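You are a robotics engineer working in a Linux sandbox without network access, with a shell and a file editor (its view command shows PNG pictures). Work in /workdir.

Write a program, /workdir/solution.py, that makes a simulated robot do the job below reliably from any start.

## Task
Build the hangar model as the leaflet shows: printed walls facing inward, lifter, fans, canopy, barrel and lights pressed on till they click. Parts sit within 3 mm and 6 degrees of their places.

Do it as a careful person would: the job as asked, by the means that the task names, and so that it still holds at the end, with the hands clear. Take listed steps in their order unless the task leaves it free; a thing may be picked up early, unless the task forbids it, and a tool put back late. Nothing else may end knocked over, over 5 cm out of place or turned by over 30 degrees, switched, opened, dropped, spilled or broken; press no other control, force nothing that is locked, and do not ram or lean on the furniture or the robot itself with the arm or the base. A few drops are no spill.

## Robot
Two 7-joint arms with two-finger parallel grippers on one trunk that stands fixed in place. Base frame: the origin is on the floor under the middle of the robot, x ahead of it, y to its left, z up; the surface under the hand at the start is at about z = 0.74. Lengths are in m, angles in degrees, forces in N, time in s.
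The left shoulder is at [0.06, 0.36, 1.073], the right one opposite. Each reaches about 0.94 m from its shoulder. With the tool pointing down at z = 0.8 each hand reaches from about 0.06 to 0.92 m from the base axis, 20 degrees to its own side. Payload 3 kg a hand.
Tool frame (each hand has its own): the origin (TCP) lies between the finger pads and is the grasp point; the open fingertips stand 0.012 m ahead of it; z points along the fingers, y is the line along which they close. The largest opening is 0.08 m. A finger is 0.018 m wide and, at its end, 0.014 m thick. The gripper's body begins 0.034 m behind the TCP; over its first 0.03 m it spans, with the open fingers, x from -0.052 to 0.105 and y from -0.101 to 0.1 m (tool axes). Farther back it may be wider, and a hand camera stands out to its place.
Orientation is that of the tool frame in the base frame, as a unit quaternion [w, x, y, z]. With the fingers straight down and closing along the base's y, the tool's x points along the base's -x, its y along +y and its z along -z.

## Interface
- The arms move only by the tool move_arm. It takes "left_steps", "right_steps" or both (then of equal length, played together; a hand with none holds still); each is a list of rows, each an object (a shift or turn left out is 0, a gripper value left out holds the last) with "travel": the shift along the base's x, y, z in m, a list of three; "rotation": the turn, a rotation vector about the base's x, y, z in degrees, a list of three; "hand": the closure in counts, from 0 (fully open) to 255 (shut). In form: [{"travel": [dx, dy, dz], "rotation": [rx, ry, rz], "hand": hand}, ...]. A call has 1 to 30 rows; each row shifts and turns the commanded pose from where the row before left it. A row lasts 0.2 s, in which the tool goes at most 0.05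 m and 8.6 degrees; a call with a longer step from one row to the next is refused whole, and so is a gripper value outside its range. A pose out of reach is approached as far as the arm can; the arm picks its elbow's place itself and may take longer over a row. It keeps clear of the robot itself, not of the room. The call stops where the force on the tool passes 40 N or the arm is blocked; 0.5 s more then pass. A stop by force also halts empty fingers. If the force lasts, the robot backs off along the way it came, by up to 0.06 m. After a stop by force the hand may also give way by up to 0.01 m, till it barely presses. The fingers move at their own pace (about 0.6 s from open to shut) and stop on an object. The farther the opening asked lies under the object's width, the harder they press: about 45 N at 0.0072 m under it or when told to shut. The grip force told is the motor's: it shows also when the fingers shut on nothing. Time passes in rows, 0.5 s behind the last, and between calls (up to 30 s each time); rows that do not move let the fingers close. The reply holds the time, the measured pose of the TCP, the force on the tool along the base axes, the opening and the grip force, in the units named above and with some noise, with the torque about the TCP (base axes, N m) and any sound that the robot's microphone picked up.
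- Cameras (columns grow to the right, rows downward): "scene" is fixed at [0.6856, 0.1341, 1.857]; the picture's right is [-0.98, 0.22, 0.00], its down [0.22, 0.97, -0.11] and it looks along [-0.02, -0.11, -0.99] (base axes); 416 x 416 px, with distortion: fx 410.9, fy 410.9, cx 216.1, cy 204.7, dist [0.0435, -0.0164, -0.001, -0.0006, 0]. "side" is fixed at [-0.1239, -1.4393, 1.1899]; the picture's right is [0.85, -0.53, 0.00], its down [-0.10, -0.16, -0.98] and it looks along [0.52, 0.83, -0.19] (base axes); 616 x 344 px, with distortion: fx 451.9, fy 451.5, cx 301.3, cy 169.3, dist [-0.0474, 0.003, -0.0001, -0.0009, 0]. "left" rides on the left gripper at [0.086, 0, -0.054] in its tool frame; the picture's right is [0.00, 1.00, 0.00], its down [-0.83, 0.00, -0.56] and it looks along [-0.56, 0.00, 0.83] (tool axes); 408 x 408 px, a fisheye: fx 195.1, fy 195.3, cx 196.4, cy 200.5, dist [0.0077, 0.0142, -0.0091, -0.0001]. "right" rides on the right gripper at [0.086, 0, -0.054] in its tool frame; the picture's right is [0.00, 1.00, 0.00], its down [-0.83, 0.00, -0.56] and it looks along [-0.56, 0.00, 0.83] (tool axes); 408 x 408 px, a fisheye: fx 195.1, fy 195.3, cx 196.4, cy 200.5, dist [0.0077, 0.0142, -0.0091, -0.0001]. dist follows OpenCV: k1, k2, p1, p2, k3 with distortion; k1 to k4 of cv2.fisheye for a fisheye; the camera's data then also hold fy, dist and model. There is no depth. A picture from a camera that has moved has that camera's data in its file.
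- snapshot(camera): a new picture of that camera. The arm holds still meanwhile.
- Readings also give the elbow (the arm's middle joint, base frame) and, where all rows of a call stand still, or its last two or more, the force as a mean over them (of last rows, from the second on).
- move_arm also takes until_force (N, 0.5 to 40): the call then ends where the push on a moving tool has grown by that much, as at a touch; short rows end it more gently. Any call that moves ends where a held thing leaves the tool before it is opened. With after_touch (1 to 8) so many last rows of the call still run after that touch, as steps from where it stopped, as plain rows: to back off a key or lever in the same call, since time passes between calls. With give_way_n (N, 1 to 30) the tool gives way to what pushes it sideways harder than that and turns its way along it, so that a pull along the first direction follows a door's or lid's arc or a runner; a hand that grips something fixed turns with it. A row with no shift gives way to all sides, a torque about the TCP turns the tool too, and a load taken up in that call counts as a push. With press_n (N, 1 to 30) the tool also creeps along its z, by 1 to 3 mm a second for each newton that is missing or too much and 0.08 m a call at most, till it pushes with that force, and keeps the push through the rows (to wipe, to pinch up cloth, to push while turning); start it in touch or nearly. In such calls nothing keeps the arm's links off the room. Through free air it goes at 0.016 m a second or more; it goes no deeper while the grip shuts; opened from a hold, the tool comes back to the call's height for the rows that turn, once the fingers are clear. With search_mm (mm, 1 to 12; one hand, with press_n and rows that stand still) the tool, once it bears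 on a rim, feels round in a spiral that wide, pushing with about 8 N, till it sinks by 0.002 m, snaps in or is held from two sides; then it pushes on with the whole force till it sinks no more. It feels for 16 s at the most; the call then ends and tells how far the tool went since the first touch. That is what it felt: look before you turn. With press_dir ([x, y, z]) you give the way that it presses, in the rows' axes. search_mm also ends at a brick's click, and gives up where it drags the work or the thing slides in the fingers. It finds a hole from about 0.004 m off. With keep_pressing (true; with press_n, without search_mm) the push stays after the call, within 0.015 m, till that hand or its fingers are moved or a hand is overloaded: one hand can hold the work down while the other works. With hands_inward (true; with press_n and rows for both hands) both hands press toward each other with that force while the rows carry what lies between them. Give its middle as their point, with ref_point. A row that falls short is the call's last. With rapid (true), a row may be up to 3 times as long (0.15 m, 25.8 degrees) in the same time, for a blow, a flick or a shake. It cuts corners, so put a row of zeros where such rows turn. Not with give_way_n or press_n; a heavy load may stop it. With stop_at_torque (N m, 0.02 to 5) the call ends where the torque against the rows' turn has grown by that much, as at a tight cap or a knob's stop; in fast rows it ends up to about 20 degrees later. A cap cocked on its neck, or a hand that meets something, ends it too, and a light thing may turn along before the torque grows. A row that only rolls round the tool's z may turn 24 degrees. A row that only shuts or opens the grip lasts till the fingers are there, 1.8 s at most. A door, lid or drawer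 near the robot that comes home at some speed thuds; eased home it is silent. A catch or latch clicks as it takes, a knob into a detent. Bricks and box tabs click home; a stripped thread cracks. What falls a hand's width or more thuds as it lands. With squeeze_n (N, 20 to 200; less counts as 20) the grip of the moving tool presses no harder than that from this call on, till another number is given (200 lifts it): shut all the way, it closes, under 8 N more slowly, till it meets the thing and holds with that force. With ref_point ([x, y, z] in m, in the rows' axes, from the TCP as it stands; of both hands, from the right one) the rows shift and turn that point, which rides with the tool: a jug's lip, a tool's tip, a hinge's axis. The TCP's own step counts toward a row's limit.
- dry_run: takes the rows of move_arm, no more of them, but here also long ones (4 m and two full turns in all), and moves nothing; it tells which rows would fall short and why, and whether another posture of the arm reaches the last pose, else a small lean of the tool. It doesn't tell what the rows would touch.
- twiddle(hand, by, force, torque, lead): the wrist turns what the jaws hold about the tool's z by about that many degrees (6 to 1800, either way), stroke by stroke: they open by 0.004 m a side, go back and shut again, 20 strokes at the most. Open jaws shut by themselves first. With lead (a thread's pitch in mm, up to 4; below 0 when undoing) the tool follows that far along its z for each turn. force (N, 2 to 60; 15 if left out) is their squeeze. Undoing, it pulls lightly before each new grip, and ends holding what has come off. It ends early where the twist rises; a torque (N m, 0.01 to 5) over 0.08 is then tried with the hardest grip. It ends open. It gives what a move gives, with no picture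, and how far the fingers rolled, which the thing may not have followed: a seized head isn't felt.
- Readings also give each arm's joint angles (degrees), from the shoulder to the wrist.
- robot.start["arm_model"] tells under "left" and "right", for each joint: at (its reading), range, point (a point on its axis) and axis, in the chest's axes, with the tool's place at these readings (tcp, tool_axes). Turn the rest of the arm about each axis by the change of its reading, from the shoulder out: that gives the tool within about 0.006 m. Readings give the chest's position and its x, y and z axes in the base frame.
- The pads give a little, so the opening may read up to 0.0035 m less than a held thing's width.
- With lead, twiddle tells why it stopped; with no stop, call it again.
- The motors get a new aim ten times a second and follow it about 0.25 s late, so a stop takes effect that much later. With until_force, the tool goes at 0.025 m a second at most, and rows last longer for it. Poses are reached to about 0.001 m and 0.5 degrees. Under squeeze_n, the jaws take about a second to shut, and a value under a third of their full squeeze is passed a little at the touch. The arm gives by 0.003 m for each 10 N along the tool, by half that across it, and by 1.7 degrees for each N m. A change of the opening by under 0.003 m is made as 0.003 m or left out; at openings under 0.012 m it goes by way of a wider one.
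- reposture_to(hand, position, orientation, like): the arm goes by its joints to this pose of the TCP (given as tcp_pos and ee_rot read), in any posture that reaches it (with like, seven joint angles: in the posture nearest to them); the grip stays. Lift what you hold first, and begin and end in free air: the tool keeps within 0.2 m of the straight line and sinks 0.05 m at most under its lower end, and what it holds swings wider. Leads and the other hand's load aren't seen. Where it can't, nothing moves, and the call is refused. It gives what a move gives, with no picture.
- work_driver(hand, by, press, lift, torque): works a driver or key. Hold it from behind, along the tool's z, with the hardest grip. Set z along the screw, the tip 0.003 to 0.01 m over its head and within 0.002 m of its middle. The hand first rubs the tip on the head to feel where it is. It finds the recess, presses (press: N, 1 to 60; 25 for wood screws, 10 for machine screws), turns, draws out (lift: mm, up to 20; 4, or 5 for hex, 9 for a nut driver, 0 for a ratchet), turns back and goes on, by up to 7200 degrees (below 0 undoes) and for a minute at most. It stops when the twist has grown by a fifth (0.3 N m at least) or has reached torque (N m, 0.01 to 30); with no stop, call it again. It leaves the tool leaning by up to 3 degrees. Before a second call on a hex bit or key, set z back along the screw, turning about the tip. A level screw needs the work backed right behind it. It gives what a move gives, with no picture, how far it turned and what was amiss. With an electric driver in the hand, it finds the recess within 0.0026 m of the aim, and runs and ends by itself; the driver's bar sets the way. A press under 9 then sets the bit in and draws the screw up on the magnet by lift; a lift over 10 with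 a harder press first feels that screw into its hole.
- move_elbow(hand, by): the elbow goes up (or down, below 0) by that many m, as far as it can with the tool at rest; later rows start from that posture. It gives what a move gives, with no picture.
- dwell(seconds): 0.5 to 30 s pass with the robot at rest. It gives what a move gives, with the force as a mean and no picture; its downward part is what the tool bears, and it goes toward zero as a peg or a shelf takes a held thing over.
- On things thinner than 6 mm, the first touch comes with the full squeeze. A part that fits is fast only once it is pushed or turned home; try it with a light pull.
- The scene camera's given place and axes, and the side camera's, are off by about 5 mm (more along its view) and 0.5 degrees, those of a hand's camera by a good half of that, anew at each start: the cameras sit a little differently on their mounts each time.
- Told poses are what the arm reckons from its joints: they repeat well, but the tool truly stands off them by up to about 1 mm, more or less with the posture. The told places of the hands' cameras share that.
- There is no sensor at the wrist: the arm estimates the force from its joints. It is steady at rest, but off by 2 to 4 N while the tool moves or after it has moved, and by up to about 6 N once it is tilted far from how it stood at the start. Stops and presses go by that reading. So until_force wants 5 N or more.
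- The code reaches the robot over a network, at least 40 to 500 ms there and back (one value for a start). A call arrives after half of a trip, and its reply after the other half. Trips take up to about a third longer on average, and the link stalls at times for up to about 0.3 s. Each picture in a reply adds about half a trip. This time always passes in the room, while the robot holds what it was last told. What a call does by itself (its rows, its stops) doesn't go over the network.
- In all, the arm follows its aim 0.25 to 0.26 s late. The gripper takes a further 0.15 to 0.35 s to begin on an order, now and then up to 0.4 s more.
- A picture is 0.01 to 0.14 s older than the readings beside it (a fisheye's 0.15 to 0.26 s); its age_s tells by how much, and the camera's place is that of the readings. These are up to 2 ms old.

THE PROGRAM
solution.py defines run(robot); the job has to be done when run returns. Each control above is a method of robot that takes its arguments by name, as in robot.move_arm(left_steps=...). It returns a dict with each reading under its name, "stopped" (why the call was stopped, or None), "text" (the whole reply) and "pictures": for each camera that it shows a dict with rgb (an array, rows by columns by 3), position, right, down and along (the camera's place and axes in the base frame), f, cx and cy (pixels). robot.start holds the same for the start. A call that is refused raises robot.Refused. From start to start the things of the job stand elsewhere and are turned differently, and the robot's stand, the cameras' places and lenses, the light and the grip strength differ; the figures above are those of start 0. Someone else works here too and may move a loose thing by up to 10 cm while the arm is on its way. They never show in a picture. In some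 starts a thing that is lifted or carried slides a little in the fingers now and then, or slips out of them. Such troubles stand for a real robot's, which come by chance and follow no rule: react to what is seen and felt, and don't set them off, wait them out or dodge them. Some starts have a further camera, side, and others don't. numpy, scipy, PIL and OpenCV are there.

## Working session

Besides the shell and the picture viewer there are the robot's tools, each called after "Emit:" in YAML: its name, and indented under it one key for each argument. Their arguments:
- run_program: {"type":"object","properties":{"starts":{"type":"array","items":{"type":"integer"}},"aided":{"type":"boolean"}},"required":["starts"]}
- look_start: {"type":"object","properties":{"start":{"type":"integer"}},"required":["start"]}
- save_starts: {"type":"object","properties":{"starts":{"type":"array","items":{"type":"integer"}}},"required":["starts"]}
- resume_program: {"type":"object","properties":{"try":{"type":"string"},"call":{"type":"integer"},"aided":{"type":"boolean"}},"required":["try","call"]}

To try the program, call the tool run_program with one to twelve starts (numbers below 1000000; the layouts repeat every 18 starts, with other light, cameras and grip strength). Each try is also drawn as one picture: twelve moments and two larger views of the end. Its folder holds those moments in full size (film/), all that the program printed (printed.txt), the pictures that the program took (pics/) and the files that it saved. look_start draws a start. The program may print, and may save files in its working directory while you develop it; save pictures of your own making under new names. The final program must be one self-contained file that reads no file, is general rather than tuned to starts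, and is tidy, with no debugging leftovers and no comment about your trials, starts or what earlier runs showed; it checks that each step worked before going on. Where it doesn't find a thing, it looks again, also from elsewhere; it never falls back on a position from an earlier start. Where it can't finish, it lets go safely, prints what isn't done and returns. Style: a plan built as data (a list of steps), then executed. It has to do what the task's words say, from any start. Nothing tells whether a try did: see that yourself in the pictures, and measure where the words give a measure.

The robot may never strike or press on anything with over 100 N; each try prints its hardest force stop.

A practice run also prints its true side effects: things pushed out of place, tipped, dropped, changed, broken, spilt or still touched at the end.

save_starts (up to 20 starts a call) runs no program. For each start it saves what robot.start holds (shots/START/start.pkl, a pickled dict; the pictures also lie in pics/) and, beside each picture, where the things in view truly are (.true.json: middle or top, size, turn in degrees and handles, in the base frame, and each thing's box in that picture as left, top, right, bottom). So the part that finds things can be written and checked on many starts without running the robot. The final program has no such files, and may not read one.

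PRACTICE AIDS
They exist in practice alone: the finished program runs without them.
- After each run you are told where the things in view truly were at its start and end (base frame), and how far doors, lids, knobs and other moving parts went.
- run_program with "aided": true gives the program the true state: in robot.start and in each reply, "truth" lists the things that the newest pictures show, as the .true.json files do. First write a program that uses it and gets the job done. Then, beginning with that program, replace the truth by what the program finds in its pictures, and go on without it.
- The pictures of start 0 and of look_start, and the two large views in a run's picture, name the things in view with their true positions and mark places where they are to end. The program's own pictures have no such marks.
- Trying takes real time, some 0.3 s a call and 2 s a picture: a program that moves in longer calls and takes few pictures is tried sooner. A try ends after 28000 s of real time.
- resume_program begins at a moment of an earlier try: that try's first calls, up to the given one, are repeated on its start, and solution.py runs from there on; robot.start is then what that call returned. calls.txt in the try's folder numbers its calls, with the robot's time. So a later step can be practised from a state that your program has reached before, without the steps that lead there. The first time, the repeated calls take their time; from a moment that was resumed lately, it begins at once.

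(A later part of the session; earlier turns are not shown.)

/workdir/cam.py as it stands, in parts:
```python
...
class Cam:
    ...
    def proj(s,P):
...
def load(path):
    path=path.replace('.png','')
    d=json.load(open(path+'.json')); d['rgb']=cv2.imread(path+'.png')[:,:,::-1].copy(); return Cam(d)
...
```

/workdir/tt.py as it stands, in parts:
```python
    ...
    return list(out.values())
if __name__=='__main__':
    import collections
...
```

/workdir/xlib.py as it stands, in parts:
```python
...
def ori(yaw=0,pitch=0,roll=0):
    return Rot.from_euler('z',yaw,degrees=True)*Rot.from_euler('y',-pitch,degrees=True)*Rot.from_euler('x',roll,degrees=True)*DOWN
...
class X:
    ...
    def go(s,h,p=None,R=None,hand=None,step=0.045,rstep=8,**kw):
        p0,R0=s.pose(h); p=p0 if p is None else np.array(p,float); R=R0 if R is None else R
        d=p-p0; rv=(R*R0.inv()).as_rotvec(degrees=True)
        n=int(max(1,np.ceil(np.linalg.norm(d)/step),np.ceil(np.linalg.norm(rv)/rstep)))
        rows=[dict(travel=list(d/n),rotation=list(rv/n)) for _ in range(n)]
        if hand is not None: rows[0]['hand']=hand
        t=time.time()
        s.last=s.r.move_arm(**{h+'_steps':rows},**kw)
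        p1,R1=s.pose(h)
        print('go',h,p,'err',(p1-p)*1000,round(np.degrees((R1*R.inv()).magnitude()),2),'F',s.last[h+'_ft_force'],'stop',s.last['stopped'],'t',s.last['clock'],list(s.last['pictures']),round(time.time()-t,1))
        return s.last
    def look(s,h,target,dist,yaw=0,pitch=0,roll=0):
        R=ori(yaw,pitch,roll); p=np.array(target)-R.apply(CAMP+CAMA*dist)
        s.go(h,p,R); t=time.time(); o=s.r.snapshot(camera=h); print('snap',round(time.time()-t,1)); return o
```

Emit:
run_program:
  starts: [1]
  aided: true

```text
start 1: the program ran to its end; ended at 28 s after 25 calls; force stops 0; side effects: none; picture: runs/003_start1/film.png
truly, at the start (base frame, m): grooved pillar middle [0.662, 0.105, 0.785], turned 86.0 degrees; grooved pillar middle [0.543, -0.079, 0.785], turned 163.0 degrees; grooved pillar middle [0.592, 0.28, 0.785], turned -16.0 degrees; grooved pillar middle [0.722, 0.264, 0.785], turned -52.0 degrees; door wall panel middle [0.646, 0.185, 0.79], turned -90.0 degrees; pipe wall panel middle [0.698, 0.185, 0.79], turned -90.0 degrees; window wall panel middle [0.75, 0.185, 0.79], turned -90.0 degrees; corner rail middle [0.735, -0.365, 0.755], turned -90.0 degrees; warning light middle [0.641, -0.288, 0.76], turned -86.0 degrees; warning light middle [0.576, -0.441, 0.76], turned -121.0 degrees; lifter hull middle [0.561, -0.297, 0.763], turned 29.0 degrees; cockpit canopy middle [0.652, -0.235, 0.757], turned 172.0 degrees; fuel barrel middle [0.703, -0.44, 0.765], turned -90.0 degrees; lift fan middle [0.604, -0.5, 0.747], turned -67.0 degrees; lift fan middle [0.706, -0.502, 0.746], turned 170.0 degrees; slotted wall holder middle [0.698, 0.185, 0.76], turned -90.0 degrees
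truly, at the end (base frame, m): grooved pillar middle [0.662, 0.105, 0.785], turned 86.0 degrees; grooved pillar middle [0.543, -0.079, 0.785], turned 163.0 degrees; grooved pillar middle [0.592, 0.28, 0.785], turned -16.0 degrees; grooved pillar middle [0.722, 0.264, 0.785], turned -52.0 degrees; door wall panel middle [0.646, 0.185, 0.79], turned -90.0 degrees; pipe wall panel middle [0.698, 0.185, 0.79], turned -90.0 degrees; window wall panel middle [0.75, 0.185, 0.79], turned -90.0 degrees; corner rail middle [0.735, -0.365, 0.755], turned -90.0 degrees; warning light middle [0.641, -0.288, 0.76], turned -86.0 degrees; warning light middle [0.576, -0.441, 0.76], turned -121.0 degrees; lifter hull middle [0.561, -0.297, 0.763], turned 29.0 degrees; cockpit canopy middle [0.652, -0.235, 0.757], turned 172.0 degrees; fuel barrel middle [0.703, -0.44, 0.765], turned -90.0 degrees; lift fan middle [0.604, -0.5, 0.747], turned -67.0 degrees; lift fan middle [0.706, -0.502, 0.746], turned 170.0 degrees; hangar base middle [0.663, -0.09, 0.802], turned -90.0 degrees
, -0.2388, 1.0379]
right_ee_rot: [0.0, 0.0, 1.0, -0.001]
right_ft_force: [-0.1, -0.7, -1.6]
right_moment: [0.13, -0.07, 0.04]
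right_opening: 0.0801
right_gripper_force: 0.0
right_joint angles: [9.5, -10.5, 5.2, 135.6, 1.1, 54.8, 14.0]
right_elbow: [0.082, -0.3488, 1.3991]
left joints allow a turn about the tool's z of: [250.0, -170.0]
chest position: [0.0002, -0.0002, 1.0729]
chest axes: [[1.0, 0.0001, -0.0003], [-0.0001, 1.0, 0.0001], [0.0003, -0.0001, 1.0]]
['stopped', 'text', 'clock', 'left_tcp_pos', 'left_ee_rot', 'left_ft_force', 'left_moment', 'left_opening', 'left_gripper_force', 'left_joint angles', 'left_elbow', 'right_tcp_pos', 'right_ee_rot', 'right_ft_force', 'right_moment', 'right_opening', 'right_gripper_force', 'right_joint angles', 'right_elbow', "left joints allow a turn about the tool's z of", 'chest position', 'chest axes', 'truth', 'pictures']
go right [ 0.6  -0.1   1.05] err [-0.7  0.1  1.1] 0.11 F [-0.6, -2.3, -0.1] stop None t 3.5 [] 0.7
go right [0.9396 0.065  0.9933] err [-118.7746  -56.6      20.1353] 8.26 F [-1.6, -3.4, 0.7] stop None t 5.7 [] 1.1
snap 0.7
go right [ 0.9396 -0.04    0.9933] err [-116.5746   45.6      18.5353] 8.13 F [-1.8, -2.0, -1.6] stop None t 7.2 [] 0.5
snap 0.5
go right [ 0.9396 -0.14    0.9933] err [-95.5746 116.3     14.8353] 6.4 F [0.1, -1.0, -1.1] stop None t 9.2 [] 0.8
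snap 0.6
go right [ 0.9396 -0.245   0.9933] err [-16.4746  34.4      1.7353] 0.94 F [-1.1, -2.9, -0.5] stop None t 11.9 [] 1.2
snap 0.6
go right [ 0.9012 -0.245   0.9183] err [-0.0361  0.6     0.4471] 0.06 F [-0.7, -1.6, 0.4] stop None t 13.8 [] 0.8
snap 0.5
go right [ 0.9012 -0.14    0.9183] err [ -1.3361 -52.5     -0.5529] 0.18 F [-2.2, -2.7, 0.2] stop None t 15.5 [] 0.7
snap 0.5
go right [ 0.9012 -0.04    0.9183] err [  -3.6361 -143.8      -0.3529] 0.13 F [-1.0, -1.6, 0.4] stop None t 17.0 [] 0.6
snap 0.6
go right [0.9012 0.065  0.9183] err [  -5.8361 -238.9      -0.5529] 0.13 F [-0.4, -3.3, -0.4] stop None t 18.5 [] 0.7
snap 0.5
go right [0.8633 0.065  0.8577] err [  30.05 -233.8    59.2 ] 14.59 F [-0.2, -1.9, -0.2] stop None t 20.1 [] 0.7
snap 0.5
go right [ 0.8633 -0.06    0.8577] err [  28.75 -105.1    57.1 ] 14.37 F [0.0, -1.5, -1.0] stop None t 21.6 [] 0.5
snap 0.5
go right [ 0.8633 -0.21    0.8577] err [15.65 27.2  35.7 ] 9.06 F [-2.3, -0.9, -1.2] stop None t 23.2 [] 0.7
snap 0.6
taken
['stopped', 'text', 'taken', 'truth', 'pictures']
go right [ 0.6  -0.2   1.05] err [0.7 0.  0.1] 0.4 F [0.2, -0.1, -1.8] stop None t 27.4 [] 1.8
```

```bash
cd /workdir; ls runs/003_start1 runs/003_start1/pics | head -60; head -30 runs/003_start1/printed.txt | cut -c1-400; cut -c1-250 runs/003_start1/calls.txt | head -14; cat > mont.py <<'E'
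import sys,cv2,numpy as np,glob
def mont(files,out,cols=3,scale=1.0,rot=True,crop=None):
    ims=[]
    for f in files:
        i=cv2.imread(f)
        if crop: i=i[crop[1]:crop[3],crop[0]:crop[2]]
        if rot and ('left' in f or 'right' in f): i=i[::-1,::-1]
        i=cv2.resize(i,None,fx=scale,fy=scale,interpolation=cv2.INTER_CUBIC)
        cv2.putText(i,f.split('/')[-1][:-4],(3,14),0,0.5,(0,255,255),1); ims.append(i)
    h=max(i.shape[0] for i in ims);w=max(i.shape[1] for i in ims)
    G=np.zeros((h*((len(ims)+cols-1)//cols),w*min(cols,len(ims)),3),np.uint8)
    for k,i in enumerate(ims): G[k//cols*h:k//cols*h+i.shape[0],k%cols*w:k%cols*w+i.shape[1]]=i
    cv2.imwrite(out,G)
if __name__=='__main__':
    mont(sys.argv[4:],sys.argv[1],int(sys.argv[2]),float(sys.argv[3]))
E
python3 mont.py v/a.png 4 1 runs/003_start1/pics/*right.png
```

```text
runs/003_start1:
calls.txt
film
film.png
pics
printed.txt
solution.py

runs/003_start1/pics:
000_left.json
000_left.png
000_right.json
000_right.png
000_scene.json
000_scene.png
000_side.json
000_side.png
005_right.json
005_right.png
007_right.json
007_right.png
009_right.json
009_right.png
012_right.json
012_right.png
014_right.json
014_right.png
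016_right.json
016_right.png
019_right.json
019_right.png
021_right.json
021_right.png
023_right.json
023_right.png
025_right.json
025_right.png
028_right.json
028_right.png
['Refused', 'start']
go left [0.45 0.4  1.05] err [ 0.4 -0.3  0. ] 0.16 F [0.5, 0.8, -0.7] stop None t 1.9 [] 0.8
clock: 1.9
left_tcp_pos: [0.4504, 0.3997, 1.05]
left_ee_rot: [0.002, 0.0, 1.0, -0.001]
left_ft_force: [0.5, 0.8, -0.7]
left_moment: [-0.06, -0.04, 0.07]
left_opening: 0.0801
left_gripper_force: 0.1
left_joint angles: [0.0, -26.3, -5.7, 148.6, -2.8, 57.4, -3.6]
left_elbow: [-0.0058, 0.3681, 1.393]
right_tcp_pos: [0.5178, -0.2388, 1.0379]
right_ee_rot: [0.0, 0.0, 1.0, -0.001]
right_ft_force: [-0.1, -0.7, -1.6]
right_moment: [0.13, -0.07, 0.04]
right_opening: 0.0801
right_gripper_force: 0.0
right_joint angles: [9.5, -10.5, 5.2, 135.6, 1.1, 54.8, 14.0]
right_elbow: [0.082, -0.3488, 1.3991]
left joints allow a turn about the tool's z of: [250.0, -170.0]
chest position: [0.0002, -0.0002, 1.0729]
chest axes: [[1.0, 0.0001, -0.0003], [-0.0001, 1.0, 0.0001], [0.0003, -0.0001, 1.0]]
['stopped', 'text', 'clock', 'left_tcp_pos', 'left_ee_rot', 'left_ft_force', 'left_moment', 'left_opening', 'left_gripper_force', 'left_joint angles', 'left_elbow', 'right_tcp_pos', 'right_ee_rot', 'right_ft_force', 'right_moment', 'right_opening', 'right_gripper_force', 'right_joint angles', 'right_elbow', "left joints allow a turn about the tool's z of", 'chest position', 'chest axes', 'truth', 
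go right [ 0.6  -0.1   1.05] err [-0.7  0.1  1.1] 0.11 F [-0.6, -2.3, -0.1] stop None t 3.5 [] 0.7
go right [0.9396 0.065  0.9933] err [-118.7746  -56.6      20.1353] 8.26 F [-1.6, -3.4, 0.7] stop None t 5.7 [] 1.1
snap 0.7
go right [ 0.9396 -0.04    0.9933] err [-116.5746   45.6      18.5353] 8.13 F [-1.8, -2.0, -1.6] stop None t 7.2 [] 0.5
snap 0.5
go right [ 0.9396 -0.14    0.9933] err [-95.5746 116.3     14.8353] 6.4 F [0.1, -1.0, -1.1] stop None t 9.2 [] 0.8
snap 0.6
1 1.9 s move_arm
2 3.5 s move_arm
3 5.7 s move_arm
4 6.0 s snapshot
5 7.2 s move_arm
6 7.5 s snapshot
7 9.2 s move_arm
8 9.5 s snapshot
9 11.9 s move_arm
10 12.2 s snapshot
11 13.8 s move_arm
12 14.2 s snapshot
13 15.5 s move_arm
14 15.9 s snapshot
```

View /workdir/v/a.png

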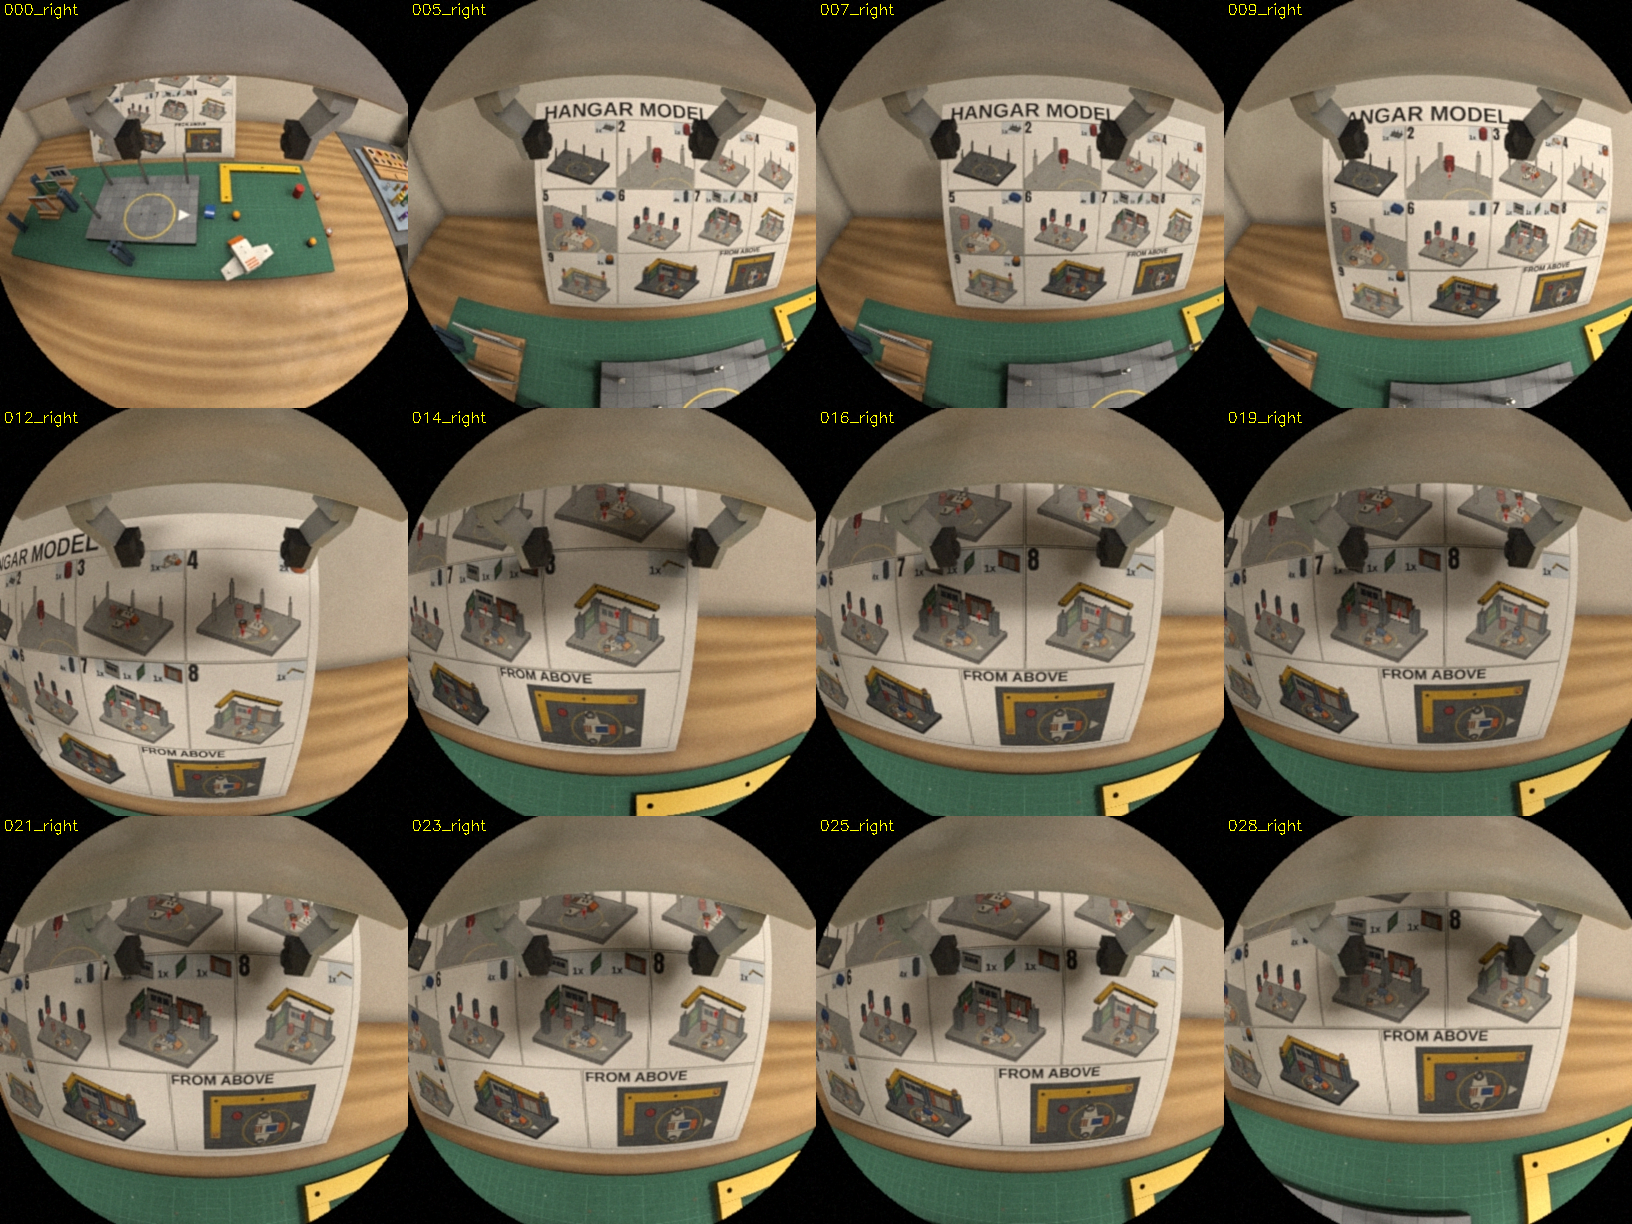

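```bash
cd /workdir; sed -i "s/,list(s.last\['pictures'\]),round(time.time()-t,1))/)/; s/; print('snap',round(time.time()-t,1))//" xlib.py; cat xlib.py > solution.py; cat >> solution.py <<'E'
def run(robot):
    x=X(robot)
    x.go('right',[0.45,-0.4,1.05])
    x.go('left',[0.7,0.1,1.02])
    L=lambda v,y:[0.835+0.527*v,y,0.745+0.85*v]
    x.look('left',L(.215,.065),.14,-10,26)
    x.look('left',L(.215,-.04),.16,-20,30)
    x.look('left',L(.125,-.04),.135,-15,24)
    x.look('left',L(.125,.065),.135,-5,20)
    x.look('left',L(.06,.065),.15,-5,10)
    x.look('left',L(.07,-.06),.155,-15,12)
    x.go('left',[0.7,0.1,1.0],ori())
    # base
    for p,yaw in (([0.72,0.01,0.89],0),([0.72,-0.09,0.89],-20),([0.66,-0.09,0.88],-20),([0.66,0.0,0.88],-60)):
        x.go('left',p,ori(yaw)); robot.snapshot(camera='left')
    x.go('left',[0.6,0.1,0.95],ori())
    for p,yaw in (([0.70,0.105,0.85],0),([0.745,0.105,0.85],0),([0.60,0.185,0.85],0),([0.67,0.185,0.85],0),([0.74,0.185,0.85],0),([0.698,0.15,0.85],-90),([0.592,0.28,0.85],0)):
        x.go('left',p,ori(yaw)); robot.snapshot(camera='left')
    x.go('left',[0.45,0.4,1.05],ori())
    x.go('right',[0.56,-0.3,0.9])
    for p,yaw in (([0.62,-0.297,0.81],0),([0.56,-0.297,0.81],0),([0.66,-0.27,0.80],0),([0.71,-0.26,0.80],0),([0.71,-0.46,0.80],0),([0.63,-0.47,0.79],0),([0.78,-0.3,0.8],0)):
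        x.go('right',p,ori(yaw)); robot.snapshot(camera='right')
    x.go('right',[0.6,-0.2,0.9],ori())
    x.go('right',[0.66,-0.13,0.9],ori(30))
    x.go('right',[0.66,-0.13,0.84],ori(30)); robot.snapshot(camera='right')
    x.go('right',[0.66,-0.13,0.95],ori(0))
    x.look('right',L(.05,-.23),.14,0,5)
    x.go('right',[0.6,-0.2,1.05],ori())
E
```

```text
(no output)
```

Emit:
run_program:
  starts: [1]
  aided: true

```text
start 1: the program ran to its end; ended at 78 s after 62 calls; force stops 0; side effects: none; picture: runs/004_start1/film.png
truly, at the start (base frame, m): grooved pillar middle [0.662, 0.105, 0.785], turned 86.0 degrees; grooved pillar middle [0.543, -0.079, 0.785], turned 163.0 degrees; grooved pillar middle [0.592, 0.28, 0.785], turned -16.0 degrees; grooved pillar middle [0.722, 0.264, 0.785], turned -52.0 degrees; door wall panel middle [0.646, 0.185, 0.79], turned -90.0 degrees; pipe wall panel middle [0.698, 0.185, 0.79], turned -90.0 degrees; window wall panel middle [0.75, 0.185, 0.79], turned -90.0 degrees; corner rail middle [0.735, -0.365, 0.755], turned -90.0 degrees; warning light middle [0.641, -0.288, 0.76], turned -86.0 degrees; warning light middle [0.576, -0.441, 0.76], turned -121.0 degrees; lifter hull middle [0.561, -0.297, 0.763], turned 29.0 degrees; cockpit canopy middle [0.652, -0.235, 0.757], turned 172.0 degrees; fuel barrel middle [0.703, -0.44, 0.765], turned -90.0 degrees; lift fan middle [0.604, -0.5, 0.747], turned -67.0 degrees; lift fan middle [0.706, -0.502, 0.746], turned 170.0 degrees; slotted wall holder middle [0.698, 0.185, 0.76], turned -90.0 degrees
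truly, at the end (base frame, m): grooved pillar middle [0.662, 0.105, 0.785], turned 86.0 degrees; grooved pillar middle [0.543, -0.079, 0.785], turned 163.0 degrees; grooved pillar middle [0.592, 0.28, 0.785], turned -16.0 degrees; grooved pillar middle [0.722, 0.264, 0.785], turned -52.0 degrees; door wall panel middle [0.646, 0.185, 0.79], turned -90.0 degrees; pipe wall panel middle [0.698, 0.185, 0.79], turned -90.0 degrees; window wall panel middle [0.75, 0.185, 0.79], turned -90.0 degrees; corner rail middle [0.736, -0.365, 0.755], turned -90.0 degrees; warning light middle [0.641, -0.288, 0.76], turned -86.0 degrees; warning light middle [0.576, -0.441, 0.76], turned -121.0 degrees; lifter hull middle [0.561, -0.297, 0.763], turned 29.0 degrees; cockpit canopy middle [0.652, -0.235, 0.757], turned 172.0 degrees; fuel barrel middle [0.703, -0.44, 0.765], turned -90.0 degrees; lift fan middle [0.604, -0.5, 0.747], turned -67.0 degrees; lift fan middle [0.706, -0.502, 0.746], turned 170.0 degrees; hangar base middle [0.667, -0.092, 0.802], turned -88.0 degrees
0.4] 0.58 F [1.0, 0.5, 0.3] stop None t 16.9
go left [0.72 0.01 0.89] err [-0.5 -0.7  0.4] 0.47 F [0.1, 0.5, -0.9] stop None t 18.7
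go left [ 0.72 -0.09  0.89] err [0.7 1.6 0.6] 0.26 F [0.6, -0.5, 1.0] stop None t 20.8
go left [ 0.66 -0.09  0.88] err [-0.2 -0.3 -0.5] 0.18 F [1.3, 0.5, -0.3] stop None t 22.5
go left [0.66 0.   0.88] err [-0.8 -0.7 -0.7] 0.25 F [0.3, 0.5, -1.5] stop None t 25.7
go left [0.6  0.1  0.95] err [ 0.2 -0.3 -0.8] 0.53 F [1.3, 0.4, 0.7] stop None t 28.6
go left [0.7   0.105 0.85 ] err [-0.1  0.4  1.1] 0.71 F [1.5, 1.2, 1.0] stop None t 30.2
go left [0.745 0.105 0.85 ] err [ 1.2  0.1 -0.7] 0.34 F [-0.4, 0.6, 0.7] stop None t 31.9
go left [0.6   0.185 0.85 ] err [-0.6 -0.1 -0.1] 0.62 F [1.3, -0.2, 0.8] stop None t 34.0
go left [0.67  0.185 0.85 ] err [-0.2 -0.5  0.5] 0.69 F [-1.0, 1.0, -0.8] stop None t 35.6
go left [0.74  0.185 0.85 ] err [-0.2  0.9  0.2] 0.23 F [0.9, -0.3, 0.9] stop None t 37.3
go left [0.698 0.15  0.85 ] err [ 0.6 -1.3 -0.4] 0.36 F [0.4, 0.6, -0.3] stop None t 41.1
go left [0.592 0.28  0.85 ] err [-0.8 -0.1  0.2] 0.58 F [0.7, 0.1, -0.2] stop None t 44.8
go left [0.45 0.4  1.05] err [-0.1  0.3 -1.2] 0.28 F [1.1, 0.1, -0.3] stop None t 47.5
go right [ 0.56 -0.3   0.9 ] err [-1.  -0.2  0.2] 0.28 F [-0.5, -2.4, -1.3] stop None t 49.3
go right [ 0.62  -0.297  0.81 ] err [0.7 0.2 0. ] 0.23 F [0.0, -2.6, -1.3] stop None t 50.7
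go right [ 0.56  -0.297  0.81 ] err [-0.7  0.2  0.1] 0.43 F [0.6, -1.4, -2.1] stop None t 52.4
go right [ 0.66 -0.27  0.8 ] err [ 0.8  0.  -0.7] 0.68 F [-1.8, -0.2, -1.0] stop None t 54.2
go right [ 0.71 -0.26  0.8 ] err [-1.2 -0.7  0.3] 0.43 F [-4.6, -1.6, 1.1] stop None t 56.0
go right [ 0.71 -0.46  0.8 ] err [1.2 0.5 0.3] 0.34 F [1.2, -1.8, -0.8] stop None t 58.2
go right [ 0.63 -0.47  0.79] err [1.4 0.2 0. ] 0.34 F [0.2, -2.3, -1.1] stop None t 60.6
go right [ 0.78 -0.3   0.8 ] err [-1.4 -2.2  0.7] 0.32 F [1.1, -2.2, -2.3] stop None t 63.8
go right [ 0.6 -0.2  0.9] err [ 0.   1.7 -0.3] 0.41 F [-0.2, -2.2, -1.0] stop None t 67.1
go right [ 0.66 -0.13  0.9 ] err [ 0.1  0.  -0.3] 0.45 F [0.0, -1.9, -2.0] stop None t 68.8
go right [ 0.66 -0.13  0.84] err [ 0.1 -0.4 -0.2] 0.5 F [1.0, -1.2, -2.7] stop None t 70.0
go right [ 0.66 -0.13  0.95] err [ 0.3 -0.1  0.3] 0.16 F [0.9, -1.8, -2.3] stop None t 72.2
go right [ 0.8635 -0.23    0.8498] err [-0.1244 -0.2    -0.1468] 0.59 F [-0.7, -1.3, -0.2] stop None t 74.5
go right [ 0.6  -0.2   1.05] err [ 0.8  0.8 -0.5] 0.54 F [-0.1, -1.1, -2.0] stop None t 78.2
```

```bash
cd /workdir; head -12 runs/004_start1/printed.txt; ls runs/004_start1/pics/*.png | xargs -n1 basename | tr '\n' ' '; cat > rect.py <<'E'
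from cam import *
def plane(c,o,ax,ay,w,h,res):
    u,v=np.meshgrid(np.arange(int(w/res))*res-w/2,np.arange(int(h/res))*res-h/2)
    P=np.array(o)+u[...,None]*np.array(ax)+v[...,None]*np.array(ay)
    m=c.proj(P).astype(np.float32)
    return cv2.remap(c.rgb[:,:,::-1],m[...,0],m[...,1],cv2.INTER_CUBIC)
def zoom(c,P,w,n=400):
    P=np.array(P,float);a=P-c.p;a/=np.linalg.norm(a)
    r=-c.R[0]; r=r-a*(r@a); r/=np.linalg.norm(r); d=np.cross(a,r)
    return plane(c,P,r,d,w,w,w/n*0.99999)
def grid(ims,cols):
    h=max(i.shape[0] for i in ims);w=max(i.shape[1] for i in ims)
    G=np.zeros((h*((len(ims)+cols-1)//cols),w*min(cols,len(ims)),3),np.uint8)
    for k,i in enumerate(ims): G[k//cols*h:k//cols*h+i.shape[0],k%cols*w:k%cols*w+i.shape[1]]=i if i.ndim==3 else i[...,None]
    return G
def gam(i,g=0.7): return (255*(i/255.)**g).astype(np.uint8)
E
python3 -c "
from rect import *
import glob
fs=sorted(glob.glob('runs/004_start1/pics/*left.png'))[1:]
fr=sorted(glob.glob('runs/004_start1/pics/*right.png'))[1:]
L=lambda v,y:[0.835+0.527*v,y,0.745+0.85*v]
T=[(fs[0],L(.215,.065)),(fs[1],L(.215,-.04)),('runs/003_start1/pics/012_right',L(.215,-.14)),('runs/003_start1/pics/012_right',L(.215,-.24)),(fs[3],L(.13,.06)),(fs[2],L(.13,-.04)),('runs/003_start1/pics/025_right',L(.13,-.14)),('runs/003_start1/pics/014_right',L(.13,-.24)),(fs[4],L(.05,.06)),(fs[5],L(.05,-.07)),(fr[-1],L(.045,-.22))]
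cv2.imwrite('v/a.png',grid([gam(plane(load(f),p,[0,-1,0],[-.527,0,-.85],.125,.11,.00027)) for f,p in T],4))
"; python3 mont.py v/b.png 4 1.1 $(ls runs/004_start1/pics/*left.png | tail -11)
```

```text
go right [ 0.45 -0.4   1.05] err [ 0.2 -0.1  0.2] 0.28 F [-0.1, -0.3, -1.8] stop None t 1.5
go left [0.7  0.1  1.02] err [ 0.2 -0.3  0.6] 0.2 F [-0.3, 1.5, -0.8] stop None t 3.2
go left [0.9283 0.0685 0.9867] err [-46.5005   6.7727   7.5651] 5.35 F [-0.6, 1.3, 0.8] stop None t 5.9
go left [ 0.9085 -0.0255  0.9939] err [-27.1018  99.3128  -0.2157] 14.57 F [-0.6, 0.2, 1.4] stop None t 7.4
go left [ 0.8874 -0.0364  0.9083] err [ -6.5517 101.7764  79.0353] 6.59 F [0.3, 0.7, 2.7] stop None t 8.9
go left [0.8909 0.0659 0.9091] err [-9.8239  0.4294 57.3976] 3.14 F [0.9, 1.0, 0.4] stop None t 10.6
go left [0.8564 0.0659 0.8655] err [11.8616  0.5092 56.6192] 6.39 F [0.2, 0.4, 0.8] stop None t 12.4
go left [ 0.8562 -0.0558  0.877 ] err [ 10.7954 119.1971  43.2508] 9.39 F [0.2, 0.4, 0.8] stop None t 14.1
go left [0.7 0.1 1. ] err [-0.6 -0.1 -0.4] 0.58 F [1.0, 0.5, 0.3] stop None t 16.9
go left [0.72 0.01 0.89] err [-0.5 -0.7  0.4] 0.47 F [0.1, 0.5, -0.9] stop None t 18.7
go left [ 0.72 -0.09  0.89] err [0.7 1.6 0.6] 0.26 F [0.6, -0.5, 1.0] stop None t 20.8
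go left [ 0.66 -0.09  0.88] err [-0.2 -0.3 -0.5] 0.18 F [1.3, 0.5, -0.3] stop None t 22.5
000_left.png 000_right.png 000_scene.png 000_side.png 005_left.png 007_left.png 009_left.png 011_left.png 014_left.png 016_left.png 020_left.png 022_left.png 024_left.png 027_left.png 030_left.png 033_left.png 035_left.png 037_left.png 040_left.png 042_left.png 045_left.png 050_right.png 052_right.png 054_right.png 057_right.png 059_right.png 061_right.png 064_right.png 069_right.png 072_right.png 
```

View /workdir/v/a.png

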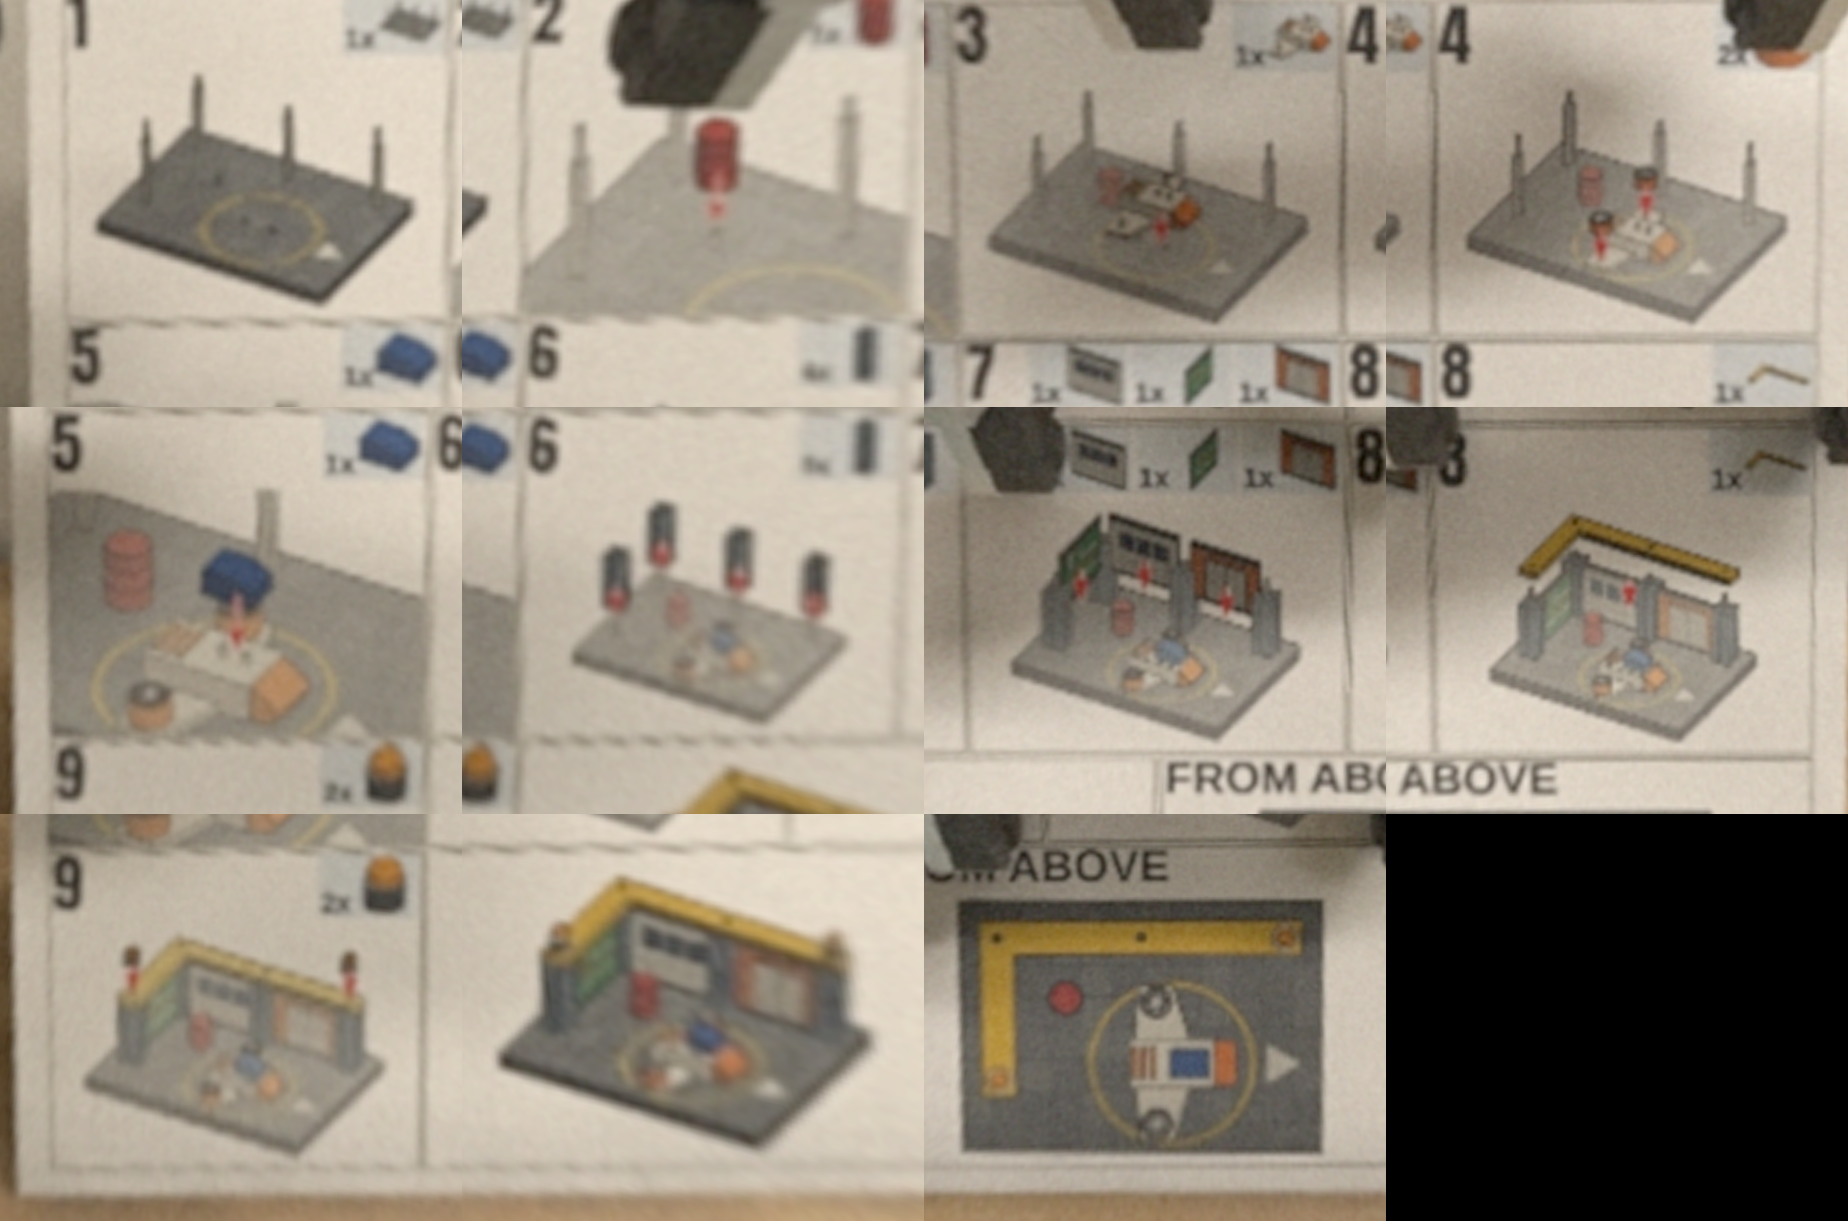

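View /workdir/v/b.png

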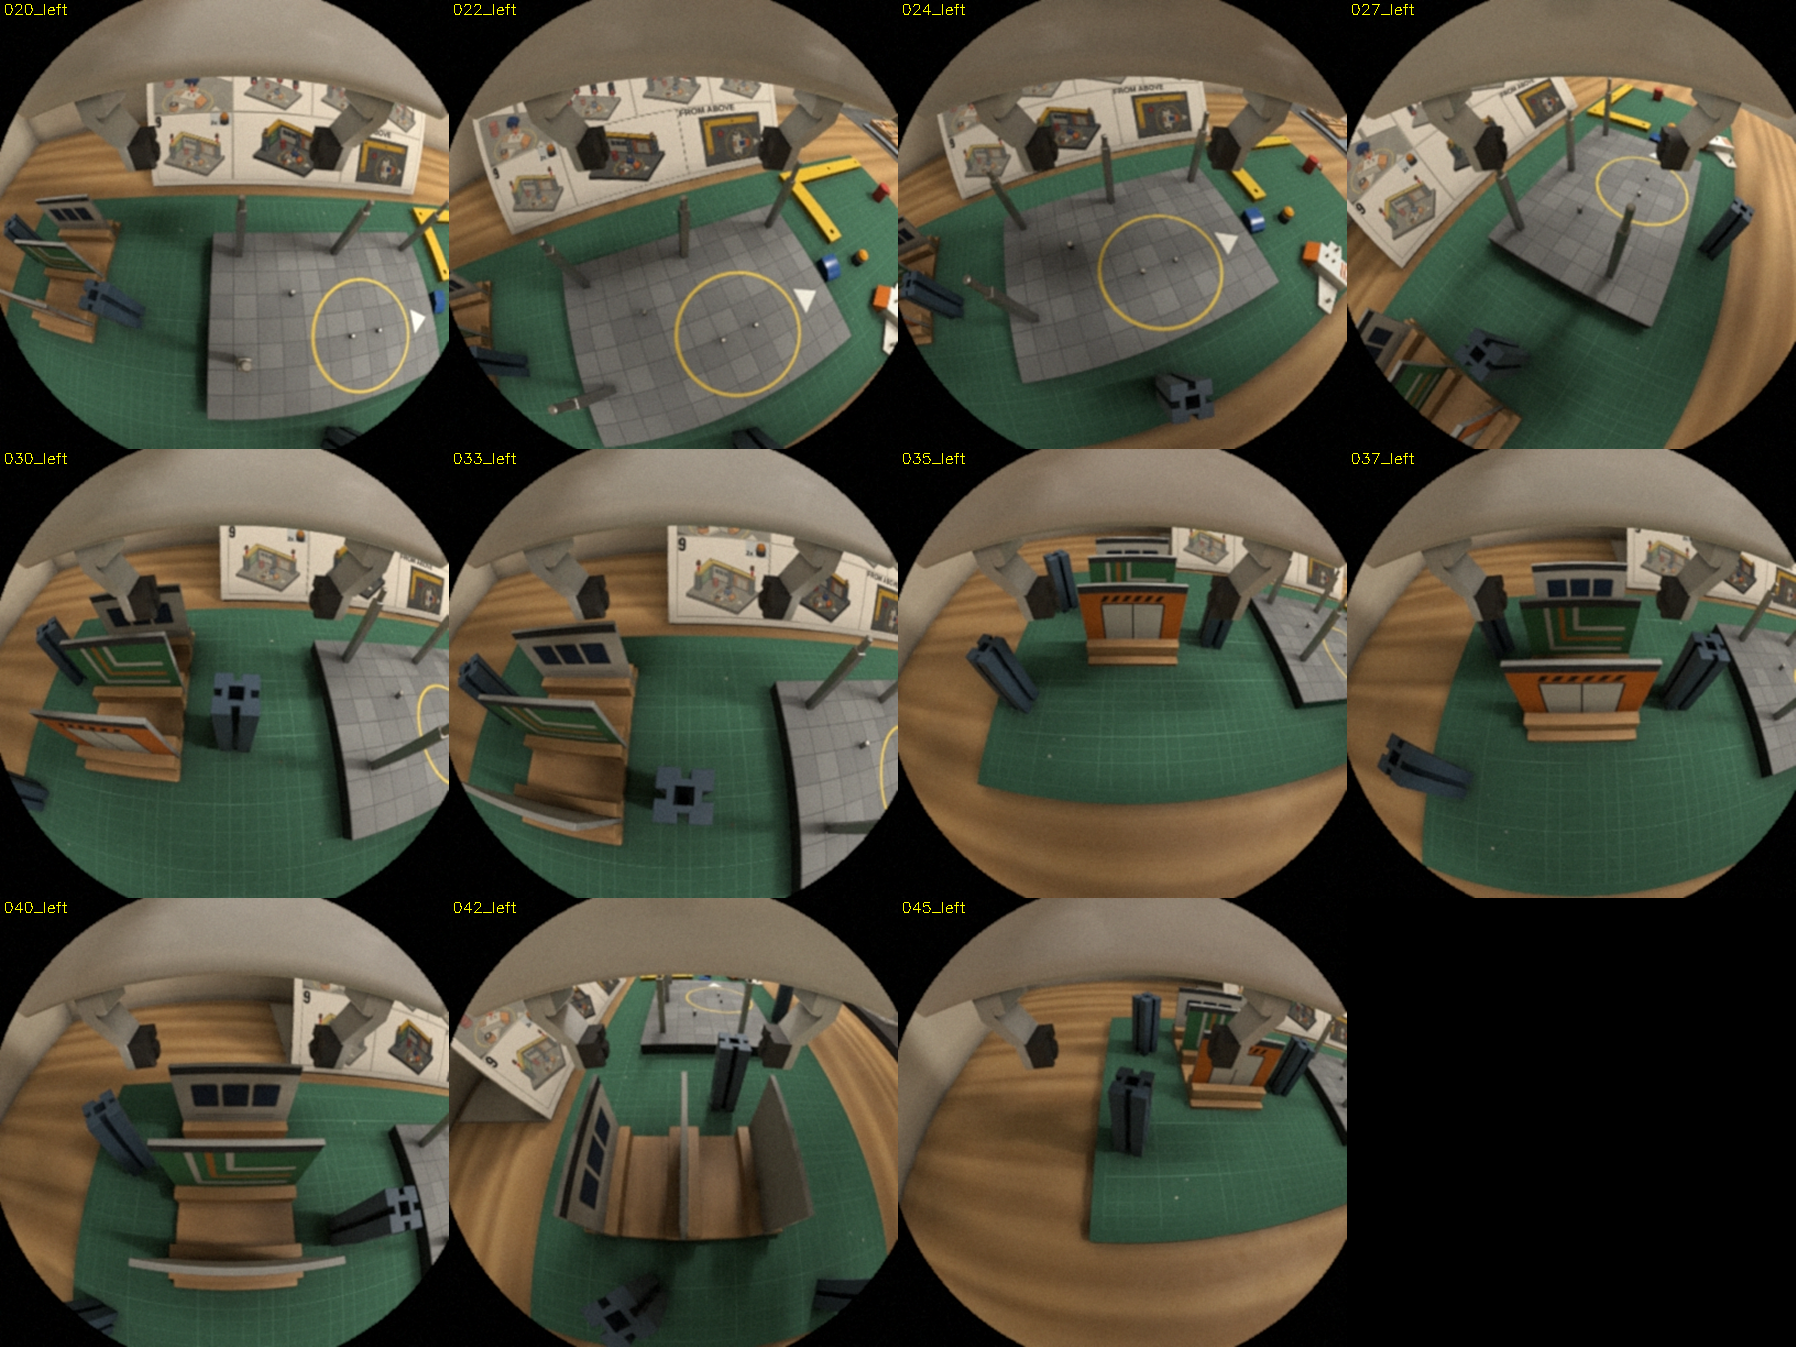

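```bash
cd /workdir; python3 -c "
from rect import *
R='runs/004_start1/pics/'
T=[('050_right',[.561,-.297,.765],.125),('052_right',[.561,-.297,.765],.125),('054_right',[.652,-.235,.757],.05),('057_right',[.652,-.235,.757],.05),('054_right',[.641,-.288,.76],.04),('057_right',[.641,-.288,.76],.04),('059_right',[.703,-.44,.765],.05),('059_right',[.706,-.502,.746],.04),('061_right',[.604,-.5,.746],.04),('069_right',[.645,-.11,.77],.06),('033_left',[.662,.105,.82],.04),('027_left',[.632,.005,.82],.08)]
cv2.imwrite('v/a.png',grid([gam(zoom(load(R+f),p,w,440)) for f,p,w in T],4))
"
```

```text
(no output)
```

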